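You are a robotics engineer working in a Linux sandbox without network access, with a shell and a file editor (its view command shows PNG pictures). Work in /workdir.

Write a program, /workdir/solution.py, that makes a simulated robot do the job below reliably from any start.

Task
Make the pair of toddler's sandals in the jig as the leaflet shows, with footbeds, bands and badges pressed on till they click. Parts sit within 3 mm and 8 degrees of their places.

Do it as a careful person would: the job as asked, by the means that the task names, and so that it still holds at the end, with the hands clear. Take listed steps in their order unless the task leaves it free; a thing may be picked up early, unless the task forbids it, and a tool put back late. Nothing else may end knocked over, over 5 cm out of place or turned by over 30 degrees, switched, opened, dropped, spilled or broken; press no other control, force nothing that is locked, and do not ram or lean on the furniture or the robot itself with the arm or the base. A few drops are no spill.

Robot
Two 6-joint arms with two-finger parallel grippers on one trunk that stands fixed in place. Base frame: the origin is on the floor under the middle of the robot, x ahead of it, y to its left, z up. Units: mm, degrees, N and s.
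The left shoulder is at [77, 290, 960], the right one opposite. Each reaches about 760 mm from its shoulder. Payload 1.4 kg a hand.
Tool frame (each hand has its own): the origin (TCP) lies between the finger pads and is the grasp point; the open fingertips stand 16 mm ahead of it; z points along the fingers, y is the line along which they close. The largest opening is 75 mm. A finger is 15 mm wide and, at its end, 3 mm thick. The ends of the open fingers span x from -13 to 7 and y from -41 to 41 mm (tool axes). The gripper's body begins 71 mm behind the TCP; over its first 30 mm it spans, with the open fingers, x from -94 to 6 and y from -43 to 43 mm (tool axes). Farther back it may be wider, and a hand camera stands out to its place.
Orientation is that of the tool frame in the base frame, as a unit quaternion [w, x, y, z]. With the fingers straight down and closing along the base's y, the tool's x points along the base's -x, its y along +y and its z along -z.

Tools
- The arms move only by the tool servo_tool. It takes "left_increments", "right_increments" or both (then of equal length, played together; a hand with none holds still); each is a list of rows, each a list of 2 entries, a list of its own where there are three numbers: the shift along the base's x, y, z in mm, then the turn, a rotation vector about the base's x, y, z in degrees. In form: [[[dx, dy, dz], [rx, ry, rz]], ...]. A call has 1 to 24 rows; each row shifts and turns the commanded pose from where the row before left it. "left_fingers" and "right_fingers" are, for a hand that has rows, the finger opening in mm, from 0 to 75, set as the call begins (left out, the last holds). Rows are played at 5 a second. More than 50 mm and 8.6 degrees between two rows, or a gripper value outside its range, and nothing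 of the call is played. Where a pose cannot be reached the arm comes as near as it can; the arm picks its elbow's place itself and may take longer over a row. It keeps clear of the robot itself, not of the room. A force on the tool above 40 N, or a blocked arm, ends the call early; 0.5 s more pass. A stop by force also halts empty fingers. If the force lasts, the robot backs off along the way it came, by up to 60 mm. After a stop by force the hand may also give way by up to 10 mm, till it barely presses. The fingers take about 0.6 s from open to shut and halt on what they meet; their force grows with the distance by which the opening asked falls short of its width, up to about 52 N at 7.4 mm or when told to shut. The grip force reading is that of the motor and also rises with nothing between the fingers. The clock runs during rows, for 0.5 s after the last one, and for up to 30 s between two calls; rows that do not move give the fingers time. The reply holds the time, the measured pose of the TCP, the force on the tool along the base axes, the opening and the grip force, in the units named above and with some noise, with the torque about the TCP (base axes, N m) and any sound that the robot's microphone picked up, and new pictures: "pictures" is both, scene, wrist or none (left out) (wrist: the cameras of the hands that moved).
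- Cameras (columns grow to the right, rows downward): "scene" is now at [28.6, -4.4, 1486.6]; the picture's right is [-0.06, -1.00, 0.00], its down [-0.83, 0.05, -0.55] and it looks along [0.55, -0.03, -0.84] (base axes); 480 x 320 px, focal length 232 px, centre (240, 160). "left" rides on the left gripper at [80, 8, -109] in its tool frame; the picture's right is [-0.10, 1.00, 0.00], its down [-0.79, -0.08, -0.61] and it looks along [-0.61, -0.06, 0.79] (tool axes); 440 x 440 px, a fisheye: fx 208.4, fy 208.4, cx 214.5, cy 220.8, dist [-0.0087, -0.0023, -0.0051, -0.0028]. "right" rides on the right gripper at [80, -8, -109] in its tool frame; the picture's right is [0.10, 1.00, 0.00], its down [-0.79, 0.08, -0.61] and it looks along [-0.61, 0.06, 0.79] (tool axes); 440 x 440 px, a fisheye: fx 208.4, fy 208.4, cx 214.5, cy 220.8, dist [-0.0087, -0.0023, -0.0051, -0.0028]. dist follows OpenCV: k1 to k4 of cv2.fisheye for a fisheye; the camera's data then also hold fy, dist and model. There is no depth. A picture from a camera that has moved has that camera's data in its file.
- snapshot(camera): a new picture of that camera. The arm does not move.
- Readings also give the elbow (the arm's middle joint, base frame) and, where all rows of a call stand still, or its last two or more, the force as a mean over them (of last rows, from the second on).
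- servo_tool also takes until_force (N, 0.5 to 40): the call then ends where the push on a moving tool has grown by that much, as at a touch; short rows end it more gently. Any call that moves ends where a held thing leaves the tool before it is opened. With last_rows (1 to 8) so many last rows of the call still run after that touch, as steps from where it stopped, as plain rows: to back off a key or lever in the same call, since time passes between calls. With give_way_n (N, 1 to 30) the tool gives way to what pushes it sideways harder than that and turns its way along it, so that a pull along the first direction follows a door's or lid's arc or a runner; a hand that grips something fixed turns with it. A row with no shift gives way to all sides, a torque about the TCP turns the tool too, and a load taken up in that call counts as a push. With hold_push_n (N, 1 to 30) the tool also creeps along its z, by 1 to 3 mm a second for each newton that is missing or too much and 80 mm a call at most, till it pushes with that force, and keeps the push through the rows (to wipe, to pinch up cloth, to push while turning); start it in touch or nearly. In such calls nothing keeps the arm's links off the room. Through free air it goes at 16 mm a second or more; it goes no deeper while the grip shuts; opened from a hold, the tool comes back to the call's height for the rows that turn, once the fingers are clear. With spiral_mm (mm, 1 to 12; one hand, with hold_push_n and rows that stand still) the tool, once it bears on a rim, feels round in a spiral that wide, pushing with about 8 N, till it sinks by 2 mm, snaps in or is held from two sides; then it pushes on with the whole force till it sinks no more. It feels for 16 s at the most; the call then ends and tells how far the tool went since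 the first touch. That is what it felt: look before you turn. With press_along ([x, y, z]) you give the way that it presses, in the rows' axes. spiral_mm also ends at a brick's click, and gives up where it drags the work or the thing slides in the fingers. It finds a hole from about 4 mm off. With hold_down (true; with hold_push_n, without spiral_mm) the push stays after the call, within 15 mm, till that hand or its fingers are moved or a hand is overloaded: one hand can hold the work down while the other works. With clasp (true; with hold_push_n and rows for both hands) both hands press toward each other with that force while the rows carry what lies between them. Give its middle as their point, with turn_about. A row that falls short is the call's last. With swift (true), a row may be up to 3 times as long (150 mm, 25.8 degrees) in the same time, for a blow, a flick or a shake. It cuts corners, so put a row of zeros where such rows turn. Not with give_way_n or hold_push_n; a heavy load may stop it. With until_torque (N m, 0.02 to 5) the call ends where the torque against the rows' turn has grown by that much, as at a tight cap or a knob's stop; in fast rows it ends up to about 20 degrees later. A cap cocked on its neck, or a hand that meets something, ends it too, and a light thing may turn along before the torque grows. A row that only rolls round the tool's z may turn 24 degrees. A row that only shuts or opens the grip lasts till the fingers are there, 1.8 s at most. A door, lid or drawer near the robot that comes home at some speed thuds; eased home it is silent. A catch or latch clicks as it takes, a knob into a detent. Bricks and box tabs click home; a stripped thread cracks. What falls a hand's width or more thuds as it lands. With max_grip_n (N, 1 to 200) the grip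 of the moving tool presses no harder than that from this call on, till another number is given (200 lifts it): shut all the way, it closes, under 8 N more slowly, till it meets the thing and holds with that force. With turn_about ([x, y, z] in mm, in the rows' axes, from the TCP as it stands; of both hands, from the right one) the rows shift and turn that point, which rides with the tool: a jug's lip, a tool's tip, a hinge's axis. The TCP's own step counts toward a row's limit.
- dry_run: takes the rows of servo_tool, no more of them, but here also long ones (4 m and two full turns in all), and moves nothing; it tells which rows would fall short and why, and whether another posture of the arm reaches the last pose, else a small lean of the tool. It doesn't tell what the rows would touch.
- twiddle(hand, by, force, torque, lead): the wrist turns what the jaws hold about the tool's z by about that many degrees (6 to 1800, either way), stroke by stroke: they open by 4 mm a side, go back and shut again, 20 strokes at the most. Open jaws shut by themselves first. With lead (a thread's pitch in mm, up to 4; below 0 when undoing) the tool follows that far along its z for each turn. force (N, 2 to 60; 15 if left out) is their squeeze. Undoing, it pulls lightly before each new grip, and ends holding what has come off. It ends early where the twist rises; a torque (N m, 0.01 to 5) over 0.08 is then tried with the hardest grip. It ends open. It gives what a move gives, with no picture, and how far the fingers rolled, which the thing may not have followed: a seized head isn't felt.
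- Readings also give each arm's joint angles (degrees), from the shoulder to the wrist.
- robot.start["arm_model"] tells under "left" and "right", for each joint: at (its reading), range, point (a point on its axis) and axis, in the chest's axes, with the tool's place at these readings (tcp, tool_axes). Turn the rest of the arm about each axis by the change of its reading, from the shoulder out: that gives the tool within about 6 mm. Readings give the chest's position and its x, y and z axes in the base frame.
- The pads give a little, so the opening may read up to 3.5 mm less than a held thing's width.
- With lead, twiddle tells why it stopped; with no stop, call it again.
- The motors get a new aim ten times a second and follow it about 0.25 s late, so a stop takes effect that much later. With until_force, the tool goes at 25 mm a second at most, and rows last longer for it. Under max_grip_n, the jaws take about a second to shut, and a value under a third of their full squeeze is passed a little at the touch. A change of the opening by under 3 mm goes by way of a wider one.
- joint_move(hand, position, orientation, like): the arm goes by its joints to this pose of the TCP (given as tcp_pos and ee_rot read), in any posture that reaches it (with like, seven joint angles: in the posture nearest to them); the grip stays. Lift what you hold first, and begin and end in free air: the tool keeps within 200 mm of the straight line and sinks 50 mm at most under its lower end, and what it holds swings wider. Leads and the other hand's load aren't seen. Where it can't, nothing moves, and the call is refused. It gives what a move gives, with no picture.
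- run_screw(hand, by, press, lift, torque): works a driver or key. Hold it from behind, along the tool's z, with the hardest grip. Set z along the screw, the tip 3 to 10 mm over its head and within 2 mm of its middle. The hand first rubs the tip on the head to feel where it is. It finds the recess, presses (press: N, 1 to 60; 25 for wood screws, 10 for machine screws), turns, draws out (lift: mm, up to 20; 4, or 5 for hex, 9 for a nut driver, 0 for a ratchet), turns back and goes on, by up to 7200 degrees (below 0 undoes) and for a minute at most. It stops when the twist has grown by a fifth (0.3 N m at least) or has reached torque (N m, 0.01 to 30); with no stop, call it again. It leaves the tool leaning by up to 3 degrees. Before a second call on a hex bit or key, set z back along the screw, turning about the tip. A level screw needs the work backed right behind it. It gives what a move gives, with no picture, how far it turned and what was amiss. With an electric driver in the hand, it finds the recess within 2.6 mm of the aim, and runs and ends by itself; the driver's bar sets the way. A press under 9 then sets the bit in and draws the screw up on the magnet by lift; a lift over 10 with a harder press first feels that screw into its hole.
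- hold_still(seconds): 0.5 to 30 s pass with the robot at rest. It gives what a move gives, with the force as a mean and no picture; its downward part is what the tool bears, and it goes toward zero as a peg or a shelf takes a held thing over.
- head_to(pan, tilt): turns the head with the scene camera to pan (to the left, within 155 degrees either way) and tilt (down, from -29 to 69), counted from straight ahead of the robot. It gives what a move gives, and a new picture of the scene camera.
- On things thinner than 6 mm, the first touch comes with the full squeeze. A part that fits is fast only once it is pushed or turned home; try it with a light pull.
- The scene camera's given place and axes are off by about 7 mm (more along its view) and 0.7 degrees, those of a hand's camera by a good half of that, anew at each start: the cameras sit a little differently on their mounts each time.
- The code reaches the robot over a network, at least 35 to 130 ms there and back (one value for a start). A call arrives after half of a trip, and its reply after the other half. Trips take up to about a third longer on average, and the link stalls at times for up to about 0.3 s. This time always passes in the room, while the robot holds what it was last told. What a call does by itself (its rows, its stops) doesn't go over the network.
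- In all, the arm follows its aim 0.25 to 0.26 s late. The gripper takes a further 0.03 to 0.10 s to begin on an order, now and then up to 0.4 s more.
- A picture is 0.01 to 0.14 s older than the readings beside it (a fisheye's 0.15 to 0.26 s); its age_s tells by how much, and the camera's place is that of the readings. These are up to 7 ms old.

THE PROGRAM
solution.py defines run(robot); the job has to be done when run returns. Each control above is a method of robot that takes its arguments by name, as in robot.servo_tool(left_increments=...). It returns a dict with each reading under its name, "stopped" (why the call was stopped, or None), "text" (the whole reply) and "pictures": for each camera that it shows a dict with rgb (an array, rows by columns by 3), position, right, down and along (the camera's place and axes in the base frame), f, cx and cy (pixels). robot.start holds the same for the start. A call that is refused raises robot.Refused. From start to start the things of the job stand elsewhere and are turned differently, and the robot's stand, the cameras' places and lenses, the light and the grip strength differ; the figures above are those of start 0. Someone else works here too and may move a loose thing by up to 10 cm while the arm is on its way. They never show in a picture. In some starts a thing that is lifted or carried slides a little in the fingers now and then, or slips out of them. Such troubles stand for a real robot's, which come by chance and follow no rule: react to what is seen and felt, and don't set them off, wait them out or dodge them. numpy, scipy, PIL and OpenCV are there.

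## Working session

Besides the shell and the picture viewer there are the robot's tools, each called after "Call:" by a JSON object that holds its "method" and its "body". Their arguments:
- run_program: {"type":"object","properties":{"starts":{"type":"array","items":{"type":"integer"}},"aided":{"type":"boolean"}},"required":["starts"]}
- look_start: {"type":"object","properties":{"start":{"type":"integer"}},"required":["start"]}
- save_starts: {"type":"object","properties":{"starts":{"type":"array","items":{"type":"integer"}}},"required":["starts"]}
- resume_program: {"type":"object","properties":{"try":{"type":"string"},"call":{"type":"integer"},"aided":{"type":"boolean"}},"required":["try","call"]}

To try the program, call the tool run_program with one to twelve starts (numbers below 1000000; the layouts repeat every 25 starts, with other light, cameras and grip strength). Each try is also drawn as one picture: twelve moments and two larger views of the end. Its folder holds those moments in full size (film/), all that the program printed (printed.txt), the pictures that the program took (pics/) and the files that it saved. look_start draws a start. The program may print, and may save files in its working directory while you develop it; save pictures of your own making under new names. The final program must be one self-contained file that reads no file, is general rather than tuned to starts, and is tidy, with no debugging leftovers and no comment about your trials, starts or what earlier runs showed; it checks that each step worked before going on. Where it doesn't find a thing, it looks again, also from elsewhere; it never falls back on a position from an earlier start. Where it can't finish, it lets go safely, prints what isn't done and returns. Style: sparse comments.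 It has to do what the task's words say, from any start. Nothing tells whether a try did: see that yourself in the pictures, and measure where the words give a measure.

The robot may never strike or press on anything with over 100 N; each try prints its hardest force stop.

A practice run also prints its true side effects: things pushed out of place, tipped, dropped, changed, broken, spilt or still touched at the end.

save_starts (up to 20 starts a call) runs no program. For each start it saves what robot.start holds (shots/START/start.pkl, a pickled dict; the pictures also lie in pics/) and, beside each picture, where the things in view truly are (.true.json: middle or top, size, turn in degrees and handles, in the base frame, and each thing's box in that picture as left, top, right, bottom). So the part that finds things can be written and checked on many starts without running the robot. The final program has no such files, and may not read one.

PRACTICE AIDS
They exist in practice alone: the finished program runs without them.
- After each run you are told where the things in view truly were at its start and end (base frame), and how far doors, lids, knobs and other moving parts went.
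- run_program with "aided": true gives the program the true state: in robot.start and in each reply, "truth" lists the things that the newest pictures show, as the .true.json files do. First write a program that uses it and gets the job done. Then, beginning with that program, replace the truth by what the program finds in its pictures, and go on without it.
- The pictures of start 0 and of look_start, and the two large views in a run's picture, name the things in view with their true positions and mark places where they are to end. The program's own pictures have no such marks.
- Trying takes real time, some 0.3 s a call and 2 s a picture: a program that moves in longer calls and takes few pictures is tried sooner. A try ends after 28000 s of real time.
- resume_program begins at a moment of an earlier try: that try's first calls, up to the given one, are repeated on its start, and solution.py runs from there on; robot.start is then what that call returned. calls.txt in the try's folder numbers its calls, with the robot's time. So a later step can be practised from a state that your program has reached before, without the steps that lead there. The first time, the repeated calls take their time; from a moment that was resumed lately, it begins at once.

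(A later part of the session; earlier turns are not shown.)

Call:
{"method": "run_program", "body": {"starts": [125,126,130,132,134,135,136,139,141,149,146,144], "aided": true}}

```text
start 125: the program ran to its end; ended at 317 s after 142 calls; force stops 0; side effects: none; picture: runs/024_start125/film.png
truly, at the start (base frame, mm): left sandal sole middle [569.0, 181.0, 752.0], turned 168.0 degrees; heel cushion middle [512.0, 305.0, 748.0], turned 174.0 degrees; squeaker middle [522.0, 436.0, 748.0], turned 86.0 degrees; light module middle [494.0, 354.0, 748.0], turned 108.0 degrees; right sandal sole middle [646.0, -227.0, 752.0], turned -88.0 degrees; heel cushion middle [618.0, -489.0, 748.0], turned 21.0 degrees; squeaker middle [480.0, -554.0, 748.0], turned -153.0 degrees; light module middle [494.0, -264.0, 748.0], turned -105.0 degrees; left sandal footbed middle [772.0, 322.0, 747.0], turned 175.0 degrees; orange low sandal band middle [415.0, 266.0, 763.0], turned -148.0 degrees; teal high sandal band middle [404.0, 137.0, 769.0], turned 52.0 degrees; yellow star badge middle [415.0, -81.0, 759.0], turned -90.0 degrees; right sandal footbed middle [639.0, -360.0, 747.0], turned -117.0 degrees; teal low sandal band middle [476.0, -439.0, 763.0], turned 18.0 degrees; orange high sandal band middle [405.0, -235.0, 769.0], turned 75.0 degrees; purple flower badge middle [415.0, -20.0, 759.0], turned -90.0 degrees
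truly, at the end (base frame, mm): left sandal sole middle [591.0, 12.0, 764.0], turned -90.0 degrees; heel cushion middle [512.0, 305.0, 748.0], turned 174.0 degrees; light module middle [612.0, 14.0, 778.0], turned 87.0 degrees; right sandal sole middle [592.0, -112.0, 764.0], turned -90.0 degrees; heel cushion middle [618.0, -489.0, 748.0], turned 21.0 degrees; squeaker middle [480.0, -554.0, 748.0], turned -153.0 degrees; light module middle [494.0, -264.0, 748.0], turned -105.0 degrees; left sandal footbed middle [772.0, 322.0, 747.0], turned 175.0 degrees; orange low sandal band middle [415.0, 266.0, 763.0], turned -148.0 degrees; teal high sandal band middle [404.0, 137.0, 769.0], turned 52.0 degrees; yellow star badge middle [415.0, -81.0, 759.0], turned -90.0 degrees; right sandal footbed middle [639.0, -360.0, 747.0], turned -117.0 degrees; teal low sandal band middle [476.0, -439.0, 763.0], turned 18.0 degrees; orange high sandal band middle [405.0, -235.0, 769.0], turned 75.0 degrees; sealer handle middle [430.0, -600.0, 751.0], turned -90.0 degrees; timer module middle [427.0, -700.0, 757.0], turned -90.0 degrees

start 126: the program ran to its end; ended at 320 s after 157 calls; force stops 0; side effects: none; picture: runs/024_start126/film.png
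truly, at the start (base frame, mm): left sandal sole middle [513.0, 429.0, 752.0], turned 102.0 degrees; heel cushion middle [443.0, 563.0, 748.0], turned 20.0 degrees; squeaker middle [637.0, 397.0, 748.0], turned -105.0 degrees; light module middle [679.0, 683.0, 748.0], turned 120.0 degrees; right sandal sole middle [504.0, 45.0, 752.0], turned -90.0 degrees; heel cushion middle [389.0, -223.0, 748.0], turned 87.0 degrees; squeaker middle [588.0, 118.0, 748.0], turned -4.0 degrees; light module middle [361.0, 35.0, 748.0], turned -86.0 degrees; left sandal footbed middle [600.0, 555.0, 747.0], turned -86.0 degrees; orange low sandal band middle [315.0, 561.0, 763.0], turned 150.0 degrees; teal high sandal band middle [293.0, 390.0, 769.0], turned -54.0 degrees; yellow star badge middle [315.0, 219.0, 759.0], turned -90.0 degrees; right sandal footbed middle [408.0, -87.0, 747.0], turned -102.0 degrees; teal low sandal band middle [325.0, 116.0, 763.0], turned -51.0 degrees; orange high sandal band middle [650.0, -54.0, 769.0], turned -56.0 degrees; purple flower badge middle [315.0, 280.0, 759.0], turned -90.0 degrees
truly, at the end (base frame, mm): left sandal sole middle [351.0, 650.0, 752.0], turned 50.0 degrees; heel cushion middle [443.0, 563.0, 748.0], turned 20.0 degrees; light module middle [679.0, 683.0, 748.0], turned 120.0 degrees; right sandal sole middle [504.0, 45.0, 752.0], turned -90.0 degrees; heel cushion middle [389.0, -223.0, 748.0], turned 87.0 degrees; light module middle [361.0, 35.0, 748.0], turned -86.0 degrees; left sandal footbed middle [600.0, 555.0, 747.0], turned -86.0 degrees; orange low sandal band middle [315.0, 561.0, 763.0], turned 150.0 degrees; teal high sandal band middle [293.0, 390.0, 769.0], turned -54.0 degrees; right sandal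 footbed middle [408.0, -87.0, 747.0], turned -102.0 degrees; teal low sandal band middle [325.0, 116.0, 763.0], turned -51.0 degrees; orange high sandal band middle [650.0, -54.0, 769.0], turned -56.0 degrees; purple flower badge middle [315.0, 280.0, 759.0], turned -90.0 degrees; timer module middle [327.0, -400.0, 757.0], turned -90.0 degrees; spare sealer arm middle [300.0, -662.0, 776.0], turned -90.0 degrees; insulating bar middle [390.0, -660.0, 765.0], turned -90.0 degrees

start 130: the program ran to its end; ended at 1836 s after 932 calls; force stops 0; side effects: none; picture: runs/024_start130/film.png
truly, at the start (base frame, mm): left sandal sole middle [735.0, 394.0, 752.0], turned 88.0 degrees; heel cushion middle [486.0, 382.0, 748.0], turned -8.0 degrees; squeaker middle [391.0, 232.0, 748.0], turned -13.0 degrees; light module middle [375.0, 400.0, 748.0], turned 103.0 degrees; right sandal sole middle [534.0, -196.0, 752.0], turned -87.0 degrees; heel cushion middle [364.0, -323.0, 748.0], turned 77.0 degrees; squeaker middle [368.0, -427.0, 748.0], turned -30.0 degrees; light module middle [336.0, -227.0, 748.0], turned -26.0 degrees; left sandal footbed middle [574.0, 271.0, 747.0], turned 96.0 degrees; orange low sandal band middle [376.0, 155.0, 763.0], turned 137.0 degrees; teal high sandal band middle [495.0, 160.0, 769.0], turned 115.0 degrees; yellow star badge middle [365.0, -31.0, 759.0], turned -90.0 degrees; right sandal footbed middle [600.0, -325.0, 747.0], turned -88.0 degrees; teal low sandal band middle [423.0, -446.0, 763.0], turned 110.0 degrees; orange high sandal band middle [573.0, -439.0, 769.0], turned -139.0 degrees; purple flower badge middle [365.0, 30.0, 759.0], turned -90.0 degrees
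truly, at the end (base frame, mm): left sandal sole middle [466.0, 57.0, 772.0], turned -19.0 degrees; right sandal sole middle [541.0, -62.0, 764.0], turned -91.0 degrees; left sandal footbed middle [466.0, 57.0, 785.0], turned -18.0 degrees; orange low sandal band middle [556.0, 64.0, 775.0], turned 89.0 degrees; teal high sandal band middle [488.0, 167.0, 769.0], turned 104.0 degrees; right sandal footbed middle [541.0, -62.0, 777.0], turned -90.0 degrees; teal low sandal band middle [423.0, -446.0, 763.0], turned 110.0 degrees; orange high sandal band middle [573.0, -439.0, 769.0], turned -139.0 degrees; purple flower badge middle [365.0, 30.0, 759.0], turned -90.0 degrees; sealer handle middle [380.0, -550.0, 751.0], turned -90.0 degrees; timer module middle [377.0, -650.0, 757.0], turned -90.0 degrees; clamp strip middle [540.0, -527.0, 753.0], turned 0.0 degrees; clamp strip middle [540.0, -575.0, 753.0], turned 0.0 degrees; glass cloth cover middle [540.0, -645.0, 749.0], turned 0.0 degrees

start 132: the program ran to its end; ended at 311 s after 138 calls; force stops 0; side effects: none; picture: runs/024_start132/film.png
truly, at the start (base frame, mm): left sandal sole middle [206.0, 135.0, 752.0], turned 8.0 degrees; heel cushion middle [255.0, 284.0, 748.0], turned -93.0 degrees; squeaker middle [416.0, 252.0, 748.0], turned -61.0 degrees; light module middle [344.0, 71.0, 748.0], turned -38.0 degrees; right sandal sole middle [345.0, -291.0, 752.0], turned 97.0 degrees; heel cushion middle [489.0, -499.0, 748.0], turned -88.0 degrees; squeaker middle [584.0, -438.0, 748.0], turned -9.0 degrees; light module middle [533.0, -353.0, 748.0], turned -83.0 degrees; left sandal footbed middle [388.0, 155.0, 747.0], turned 98.0 degrees; orange low sandal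 band middle [537.0, -57.0, 763.0], turned 83.0 degrees; teal high sandal band middle [240.0, 355.0, 769.0], turned 124.0 degrees; yellow star badge middle [215.0, -131.0, 759.0], turned -90.0 degrees; right sandal footbed middle [342.0, -428.0, 747.0], turned -84.0 degrees; teal low sandal band middle [223.0, -542.0, 763.0], turned 139.0 degrees; orange high sandal band middle [202.0, -267.0, 769.0], turned -59.0 degrees; purple flower badge middle [215.0, -70.0, 759.0], turned -90.0 degrees
truly, at the end (base frame, mm): left sandal sole middle [391.0, -38.0, 764.0], turned -90.0 degrees; heel cushion middle [255.0, 284.0, 748.0], turned -93.0 degrees; light module middle [427.0, -39.0, 771.0], turned -90.0 degrees; right sandal sole middle [391.0, -162.0, 764.0], turned -90.0 degrees; heel cushion middle [489.0, -499.0, 748.0], turned -88.0 degrees; squeaker middle [584.0, -438.0, 748.0], turned -9.0 degrees; light module middle [533.0, -353.0, 748.0], turned -83.0 degrees; left sandal footbed middle [388.0, 155.0, 747.0], turned 98.0 degrees; orange low sandal band middle [537.0, -57.0, 763.0], turned 83.0 degrees; teal high sandal band middle [240.0, 355.0, 769.0], turned 124.0 degrees; yellow star badge middle [215.0, -131.0, 759.0], turned -90.0 degrees; right sandal footbed middle [342.0, -428.0, 747.0], turned -84.0 degrees; teal low sandal band middle [223.0, -542.0, 763.0], turned 139.0 degrees; orange high sandal band middle [202.0, -267.0, 769.0], turned -59.0 degrees; purple flower badge middle [215.0, -70.0, 759.0], turned -90.0 degrees; sealer handle middle [230.0, -650.0, 751.0], turned -90.0 degrees

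start 134: the program ran to its end; ended at 1275 s after 726 calls; force stops 0; side effects: none; picture: runs/024_start134/film.png
truly, at the start (base frame, mm): left sandal sole middle [415.0, 137.0, 752.0], turned -94.0 degrees; heel cushion middle [246.0, 144.0, 748.0], turned 59.0 degrees; squeaker middle [297.0, -3.0, 748.0], turned 83.0 degrees; light module middle [285.0, 200.0, 748.0], turned 70.0 degrees; right sandal sole middle [415.0, -311.0, 752.0], turned 96.0 degrees; heel cushion middle [518.0, -520.0, 748.0], turned 138.0 degrees; squeaker middle [299.0, -248.0, 748.0], turned -153.0 degrees; light module middle [264.0, -197.0, 748.0], turned 156.0 degrees; left sandal footbed middle [620.0, 258.0, 747.0], turned -178.0 degrees; orange low sandal band middle [338.0, 324.0, 763.0], turned 104.0 degrees; teal high sandal band middle [419.0, 326.0, 769.0], turned 57.0 degrees; yellow star badge middle [265.0, -131.0, 759.0], turned -90.0 degrees; right sandal footbed middle [548.0, -438.0, 747.0], turned -93.0 degrees; teal low sandal band middle [241.0, -308.0, 763.0], turned 91.0 degrees; orange high sandal band middle [275.0, -432.0, 769.0], turned 138.0 degrees; purple flower badge middle [265.0, -70.0, 759.0], turned -90.0 degrees
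truly, at the end (base frame, mm): left sandal sole middle [441.0, -38.0, 764.0], turned -90.0 degrees; right sandal sole middle [441.0, -162.0, 764.0], turned -90.0 degrees; left sandal footbed middle [441.0, -38.0, 777.0], turned -89.0 degrees; orange low sandal band middle [476.0, -37.0, 796.0], turned 91.0 degrees; teal high sandal band middle [432.0, -38.0, 802.0], turned 91.0 degrees; yellow star badge middle [432.0, -39.0, 832.0], turned -89.0 degrees; right sandal footbed middle [441.0, -162.0, 777.0], turned -90.0 degrees; teal low sandal band middle [475.0, -162.0, 796.0], turned 90.0 degrees; orange high sandal band middle [431.0, -162.0, 802.0], turned 91.0 degrees; purple flower badge middle [431.0, -162.0, 832.0], turned -89.0 degrees; sealer handle middle [280.0, -650.0, 751.0], turned -90.0 degrees; clamp strip middle [440.0, -627.0, 753.0], turned 0.0 degrees; timer module middle [277.0, -750.0, 757.0], turned -90.0 degrees; clamp strip middle [440.0, -675.0, 753.0], turned 0.0 degrees; glass cloth cover middle [440.0, -745.0, 749.0], turned 0.0 degrees

start 135: the program ran to its end; ended at 1080 s after 596 calls; force stops 0; side effects: none; picture: runs/024_start135/film.png
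truly, at the start (base frame, mm): left sandal sole middle [444.0, 189.0, 752.0], turned 128.0 degrees; heel cushion middle [668.0, 391.0, 748.0], turned -151.0 degrees; squeaker middle [238.0, 163.0, 748.0], turned 78.0 degrees; light module middle [479.0, 413.0, 748.0], turned 55.0 degrees; right sandal sole middle [449.0, -226.0, 752.0], turned -105.0 degrees; heel cushion middle [294.0, -436.0, 748.0], turned -88.0 degrees; squeaker middle [255.0, -358.0, 748.0], turned 22.0 degrees; light module middle [310.0, -125.0, 748.0], turned 138.0 degrees; left sandal footbed middle [323.0, 404.0, 747.0], turned -83.0 degrees; orange low sandal band middle [311.0, 234.0, 763.0], turned -104.0 degrees; teal high sandal band middle [537.0, 358.0, 769.0], turned -113.0 degrees; yellow star badge middle [265.0, -31.0, 759.0], turned -90.0 degrees; right sandal footbed middle [672.0, -364.0, 747.0], turned -11.0 degrees; teal low sandal band middle [291.0, -260.0, 763.0], turned 135.0 degrees; orange high sandal band middle [372.0, -385.0, 769.0], turned -131.0 degrees; purple flower badge middle [265.0, 30.0, 759.0], turned -90.0 degrees
truly, at the end (base frame, mm): left sandal sole middle [441.0, 62.0, 764.0], turned -90.0 degrees; right sandal sole middle [441.0, -62.0, 764.0], turned -90.0 degrees; left sandal footbed middle [441.0, 62.0, 777.0], turned -90.0 degrees; orange low sandal band middle [476.0, 62.0, 796.0], turned -90.0 degrees; teal high sandal band middle [432.0, 62.0, 802.0], turned -90.0 degrees; right sandal footbed middle [441.0, -62.0, 777.0], turned -90.0 degrees; teal low sandal band middle [476.0, -62.0, 796.0], turned 89.0 degrees; orange high sandal band middle [432.0, -62.0, 802.0], turned -90.0 degrees; purple flower badge middle [402.0, 160.0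, 748.0], turned -109.0 degrees; sealer handle middle [280.0, -550.0, 751.0], turned -90.0 degrees; timer module middle [277.0, -650.0, 757.0], turned -90.0 degrees; clamp strip middle [440.0, -527.0, 753.0], turned 0.0 degrees; clamp strip middle [440.0, -575.0, 753.0], turned 0.0 degrees; glass cloth cover middle [440.0, -645.0, 749.0], turned 0.0 degrees

start 136: the program ran to its end; ended at 356 s after 184 calls; force stops 0; side effects: none; picture: runs/024_start136/film.png
truly, at the start (base frame, mm): left sandal sole middle [577.0, 197.0, 752.0], turned 88.0 degrees; heel cushion middle [348.0, 77.0, 748.0], turned 175.0 degrees; squeaker middle [489.0, 403.0, 748.0], turned -141.0 degrees; light module middle [560.0, 447.0, 748.0], turned -83.0 degrees; right sandal sole middle [432.0, -189.0, 752.0], turned 103.0 degrees; heel cushion middle [417.0, -465.0, 748.0], turned -42.0 degrees; squeaker middle [553.0, -392.0, 748.0], turned -96.0 degrees; light module middle [731.0, -330.0, 748.0], turned 90.0 degrees; left sandal footbed middle [516.0, 315.0, 747.0], turned -88.0 degrees; orange low sandal band middle [349.0, 383.0, 763.0], turned -159.0 degrees; teal high sandal band middle [419.0, 201.0, 769.0], turned -67.0 degrees; yellow star badge middle [365.0, -31.0, 759.0], turned -90.0 degrees; right sandal footbed middle [533.0, -304.0, 747.0], turned -91.0 degrees; teal low sandal band middle [326.0, -329.0, 763.0], turned 81.0 degrees; orange high sandal band middle [717.0, -391.0, 769.0], turned -156.0 degrees; purple flower badge middle [365.0, 30.0, 759.0], turned -90.0 degrees
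truly, at the end (base frame, mm): left sandal sole middle [362.0, 281.0, 752.0], turned -10.0 degrees; heel cushion middle [348.0, 77.0, 748.0], turned 175.0 degrees; light module middle [560.0, 447.0, 748.0], turned -83.0 degrees; right sandal sole middle [432.0, -189.0, 752.0], turned 103.0 degrees; heel cushion middle [417.0, -465.0, 748.0], turned -42.0 degrees; squeaker middle [553.0, -392.0, 748.0], turned -96.0 degrees; light module middle [731.0, -330.0, 748.0], turned 90.0 degrees; left sandal footbed middle [516.0, 315.0, 747.0], turned -88.0 degrees; orange low sandal band middle [349.0, 383.0, 763.0], turned -159.0 degrees; teal high sandal band middle [419.0, 201.0, 769.0], turned -67.0 degrees; right sandal footbed middle [533.0, -304.0, 747.0], turned -91.0 degrees; teal low sandal band middle [326.0, -329.0, 763.0], turned 81.0 degrees; orange high sandal band middle [717.0, -391.0, 769.0], turned -156.0 degrees; purple flower badge middle [365.0, 30.0, 759.0], turned -90.0 degrees; sealer handle middle [380.0, -550.0, 751.0], turned -90.0 degrees; timer module middle [377.0, -650.0, 757.0], turned -90.0 degrees

start 139: the program ran to its end; ended at 819 s after 468 calls; force stops 0; side effects: none; picture: runs/024_start139/film.png
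truly, at the start (base frame, mm): left sandal sole middle [505.0, 72.0, 752.0], turned 109.0 degrees; heel cushion middle [454.0, 385.0, 748.0], turned 173.0 degrees; squeaker middle [600.0, 164.0, 748.0], turned 16.0 degrees; light module middle [264.0, 7.0, 748.0], turned -155.0 degrees; right sandal sole middle [493.0, -298.0, 752.0], turned 95.0 degrees; heel cushion middle [344.0, -415.0, 748.0], turned 113.0 degrees; squeaker middle [236.0, -294.0, 748.0], turned 115.0 degrees; light module middle [357.0, -300.0, 748.0], turned -87.0 degrees; left sandal footbed middle [432.0, 235.0, 747.0], turned -73.0 degrees; orange low sandal band middle [297.0, 163.0, 763.0], turned -71.0 degrees; teal high sandal band middle [273.0, 268.0, 769.0], turned -108.0 degrees; yellow star badge middle [265.0, -131.0, 759.0], turned -90.0 degrees; right sandal footbed middle [522.0, -412.0, 747.0], turned -89.0 degrees; teal low sandal band middle [258.0, -446.0, 763.0], turned 47.0 degrees; orange high sandal band middle [487.0, -524.0, 769.0], turned 74.0 degrees; purple flower badge middle [265.0, -70.0, 759.0], turned -90.0 degrees
truly, at the end (base frame, mm): left sandal sole middle [442.0, -38.0, 764.0], turned -90.0 degrees; right sandal sole middle [442.0, -162.0, 764.0], turned -90.0 degrees; left sandal footbed middle [442.0, -38.0, 777.0], turned -89.0 degrees; orange low sandal band middle [477.0, -38.0, 796.0], turned -89.0 degrees; teal high sandal band middle [433.0, -38.0, 802.0], turned 90.0 degrees; yellow star badge middle [433.0, -40.0, 832.0], turned -90.0 degrees; right sandal footbed middle [442.0, -162.0, 777.0], turned -90.0 degrees; teal low sandal band middle [477.0, -162.0, 796.0], turned 90.0 degrees; orange high sandal band middle [433.0, -162.0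, 802.0], turned 91.0 degrees; purple flower badge middle [433.0, -162.0, 832.0], turned -90.0 degrees; sealer handle middle [280.0, -650.0, 751.0], turned -90.0 degrees; timer module middle [277.0, -750.0, 757.0], turned -90.0 degrees; clamp strip middle [440.0, -627.0, 753.0], turned 0.0 degrees; clamp strip middle [440.0, -675.0, 753.0], turned 0.0 degrees; glass cloth cover middle [440.0, -745.0, 749.0], turned 0.0 degrees

start 141: the program ran to its end; ended at 680 s after 392 calls; force stops 0; side effects: none; picture: runs/024_start141/film.png
truly, at the start (base frame, mm): left sandal sole middle [231.0, 72.0, 752.0], turned 179.0 degrees; heel cushion middle [257.0, 284.0, 748.0], turned -3.0 degrees; squeaker middle [305.0, 33.0, 748.0], turned -76.0 degrees; light module middle [637.0, 185.0, 748.0], turned 121.0 degrees; right sandal sole middle [458.0, -286.0, 752.0], turned -88.0 degrees; heel cushion middle [554.0, -534.0, 748.0], turned -64.0 degrees; squeaker middle [329.0, -426.0, 748.0], turned -21.0 degrees; light module middle [312.0, -259.0, 748.0], turned 4.0 degrees; left sandal footbed middle [502.0, 197.0, 747.0], turned -98.0 degrees; orange low sandal band middle [524.0, 83.0, 763.0], turned 41.0 degrees; teal high sandal band middle [291.0, 218.0, 769.0], turned 8.0 degrees; yellow star badge middle [265.0, -131.0, 759.0], turned -90.0 degrees; right sandal footbed middle [493.0, -443.0, 747.0], turned -87.0 degrees; teal low sandal band middle [357.0, -534.0, 763.0], turned -79.0 degrees; orange high sandal band middle [254.0, -234.0, 769.0], turned 66.0 degrees; purple flower badge middle [265.0, -70.0, 759.0], turned -90.0 degrees
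truly, at the end (base frame, mm): left sandal sole middle [441.0, -38.0, 764.0], turned -89.0 degrees; right sandal sole middle [442.0, -162.0, 764.0], turned -90.0 degrees; left sandal footbed middle [441.0, -38.0, 777.0], turned -89.0 degrees; orange low sandal band middle [475.0, -37.0, 796.0], turned 91.0 degrees; teal high sandal band middle [431.0, -38.0, 802.0], turned 91.0 degrees; yellow star badge middle [431.0, -39.0, 832.0], turned -90.0 degrees; right sandal footbed middle [442.0, -162.0, 777.0], turned -90.0 degrees; teal low sandal band middle [476.0, -162.0, 796.0], turned -90.0 degrees; orange high sandal band middle [432.0, -162.0, 802.0], turned 90.0 degrees; purple flower badge middle [432.0, -162.0, 832.0], turned -89.0 degrees; sealer handle middle [280.0, -650.0, 751.0], turned -90.0 degrees; timer module middle [277.0, -750.0, 757.0], turned -90.0 degrees; clamp strip middle [440.0, -627.0, 753.0], turned 0.0 degrees; clamp strip middle [440.0, -675.0, 753.0], turned 0.0 degrees; glass cloth cover middle [440.0, -745.0, 749.0], turned 0.0 degrees

start 149: the program ran to its end; ended at 432 s after 207 calls; force stops 0; side effects: none; picture: runs/024_start149/film.png
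truly, at the start (base frame, mm): left sandal sole middle [555.0, 141.0, 752.0], turned -81.0 degrees; squeaker middle [486.0, 229.0, 748.0], turned -3.0 degrees; light module middle [449.0, 389.0, 748.0], turned -120.0 degrees; right sandal sole middle [621.0, -214.0, 752.0], turned 102.0 degrees; heel cushion middle [453.0, -452.0, 748.0], turned -1.0 degrees; squeaker middle [400.0, -330.0, 748.0], turned -119.0 degrees; light module middle [388.0, -475.0, 748.0], turned 144.0 degrees; left sandal footbed middle [606.0, 288.0, 747.0], turned -72.0 degrees; orange low sandal band middle [401.0, 197.0, 763.0], turned 111.0 degrees; teal high sandal band middle [574.0, 427.0, 769.0], turned -142.0 degrees; yellow star badge middle [415.0, -81.0, 759.0], turned -90.0 degrees; right sandal footbed middle [598.0, -417.0, 747.0], turned -164.0 degrees; teal low sandal band middle [407.0, -201.0, 763.0], turned -146.0 degrees; orange high sandal band middle [736.0, -431.0, 769.0], turned -44.0 degrees; purple flower badge middle [415.0, -20.0, 759.0], turned -90.0 degrees
truly, at the end (base frame, mm): left sandal sole middle [591.0, 11.0, 764.0], turned -90.0 degrees; heel cushion middle [768.0, 340.0, 748.0], turned 71.0 degrees; light module middle [613.0, 13.0, 778.0], turned -94.0 degrees; right sandal sole middle [592.0, -112.0, 764.0], turned -90.0 degrees; heel cushion middle [453.0, -452.0, 748.0], turned -1.0 degrees; squeaker middle [400.0, -330.0, 748.0], turned -119.0 degrees; light module middle [388.0, -475.0, 748.0], turned 144.0 degrees; left sandal footbed middle [606.0, 288.0, 747.0], turned -72.0 degrees; orange low sandal band middle [401.0, 197.0, 763.0], turned 111.0 degrees; teal high sandal band middle [574.0, 427.0, 769.0], turned -142.0 degrees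; yellow star badge middle [415.0, -81.0, 759.0], turned -90.0 degrees; right sandal footbed middle [598.0, -417.0, 747.0], turned -164.0 degrees; teal low sandal band middle [407.0, -201.0, 763.0], turned -146.0 degrees; orange high sandal band middle [736.0, -431.0, 769.0], turned -44.0 degrees; purple flower badge middle [415.0, -20.0, 759.0], turned -90.0 degrees; sealer handle middle [430.0, -600.0, 751.0], turned -90.0 degrees

start 146: the program ran to its end; ended at 541 s after 295 calls; force stops 0; side effects: none; picture: runs/024_start146/film.png
truly, at the start (base frame, mm): left sandal sole middle [521.0, 233.0, 752.0], turned -92.0 degrees; heel cushion middle [585.0, 383.0, 748.0], turned -151.0 degrees; squeaker middle [590.0, 430.0, 748.0], turned 5.0 degrees; light module middle [358.0, 312.0, 748.0], turned 113.0 degrees; right sandal sole middle [514.0, -124.0, 752.0], turned 67.0 degrees; heel cushion middle [554.0, -436.0, 748.0], turned 78.0 degrees; squeaker middle [298.0, -87.0, 748.0], turned -119.0 degrees; light module middle [309.0, -241.0, 748.0], turned 54.0 degrees; left sandal footbed middle [474.0, 394.0, 747.0], turned -163.0 degrees; orange low sandal band middle [332.0, 143.0, 763.0], turned 66.0 degrees; teal high sandal band middle [313.0, 478.0, 769.0], turned 160.0 degrees; yellow star badge middle [315.0, 19.0, 759.0], turned -90.0 degrees; right sandal footbed middle [507.0, -280.0, 747.0], turned -88.0 degrees; teal low sandal band middle [346.0, -318.0, 763.0], turned 27.0 degrees; purple flower badge middle [315.0, 80.0, 759.0], turned -90.0 degrees; leaflet middle [757.0, 90.0, 873.0], turned -93.0 degrees
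truly, at the end (base frame, mm): left sandal sole middle [492.0, 111.0, 764.0], turned -90.0 degrees; right sandal sole middle [491.0, -12.0, 764.0], turned -90.0 degrees; heel cushion middle [436.0, -11.0, 771.0], turned 140.0 degrees; squeaker middle [482.0, -11.0, 771.0], turned -118.0 degrees; light module middle [528.0, -12.0, 771.0], turned 90.0 degrees; left sandal footbed middle [492.0, 111.0, 777.0], turned -89.0 degrees; orange low sandal band middle [332.0, 143.0, 763.0], turned 66.0 degrees; teal high sandal band middle [313.0, 478.0, 769.0], turned 160.0 degrees; yellow star badge middle [315.0, 19.0, 759.0], turned -90.0 degrees; right sandal footbed middle [491.0, -12.0, 777.0], turned -91.0 degrees; teal low sandal band middle [346.0, -318.0, 763.0], turned 27.0 degrees; orange high sandal band middle [742.0, -185.0, 769.0], turned 55.0 degrees; purple flower badge middle [315.0, 80.0, 759.0], turned -90.0 degrees; sealer handle middle [330.0, -500.0, 751.0], turned -90.0 degrees; timer module middle [327.0, -600.0, 757.0], turned -90.0 degrees; clamp strip middle [490.0, -525.0, 753.0], turned 0.0 degrees

start 144: the program ran to its end; ended at 702 s after 407 calls; force stops 0; side effects: none; picture: runs/024_start144/film.png
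truly, at the start (base frame, mm): left sandal sole middle [501.0, 125.0, 752.0], turned -90.0 degrees; heel cushion middle [491.0, 412.0, 748.0], turned 148.0 degrees; squeaker middle [322.0, 210.0, 748.0], turned -87.0 degrees; light module middle [296.0, 41.0, 748.0], turned 31.0 degrees; right sandal sole middle [529.0, -240.0, 752.0], turned -94.0 degrees; heel cushion middle [374.0, -373.0, 748.0], turned 102.0 degrees; squeaker middle [400.0, -417.0, 748.0], turned -70.0 degrees; light module middle [353.0, -316.0, 748.0], turned -25.0 degrees; left sandal footbed middle [547.0, 282.0, 747.0], turned -90.0 degrees; orange low sandal band middle [632.0, 184.0, 763.0], turned -100.0 degrees; teal high sandal band middle [308.0, 122.0, 769.0], turned -83.0 degrees; yellow star badge middle [315.0, -81.0, 759.0], turned -90.0 degrees; right sandal footbed middle [557.0, -360.0, 747.0], turned -89.0 degrees; teal low sandal band middle [340.0, -215.0, 763.0], turned 5.0 degrees; orange high sandal band middle [325.0, -432.0, 769.0], turned 32.0 degrees; purple flower badge middle [315.0, -20.0, 759.0], turned -90.0 degrees
truly, at the end (base frame, mm): left sandal sole middle [492.0, 11.0, 764.0], turned -90.0 degrees; right sandal sole middle [492.0, -111.0, 764.0], turned -90.0 degrees; left sandal footbed middle [492.0, 11.0, 777.0], turned -90.0 degrees; orange low sandal band middle [526.0, 11.0, 796.0], turned -90.0 degrees; teal high sandal band middle [482.0, 11.0, 802.0], turned -90.0 degrees; yellow star badge middle [482.0, 10.0, 832.0], turned -89.0 degrees; right sandal footbed middle [492.0, -111.0, 777.0], turned -90.0 degrees; teal low sandal band middle [527.0, -111.0, 796.0], turned -90.0 degrees; orange high sandal band middle [483.0, -112.0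, 802.0], turned 90.0 degrees; purple flower badge middle [483.0, -112.0, 832.0], turned -89.0 degrees; sealer handle middle [330.0, -600.0, 751.0], turned -90.0 degrees; timer module middle [327.0, -700.0, 757.0], turned -90.0 degrees; clamp strip middle [490.0, -577.0, 753.0], turned 0.0 degrees; clamp strip middle [490.0, -625.0, 753.0], turned 0.0 degrees; glass cloth cover middle [490.0, -695.0, 749.0], turned 0.0 degrees
```

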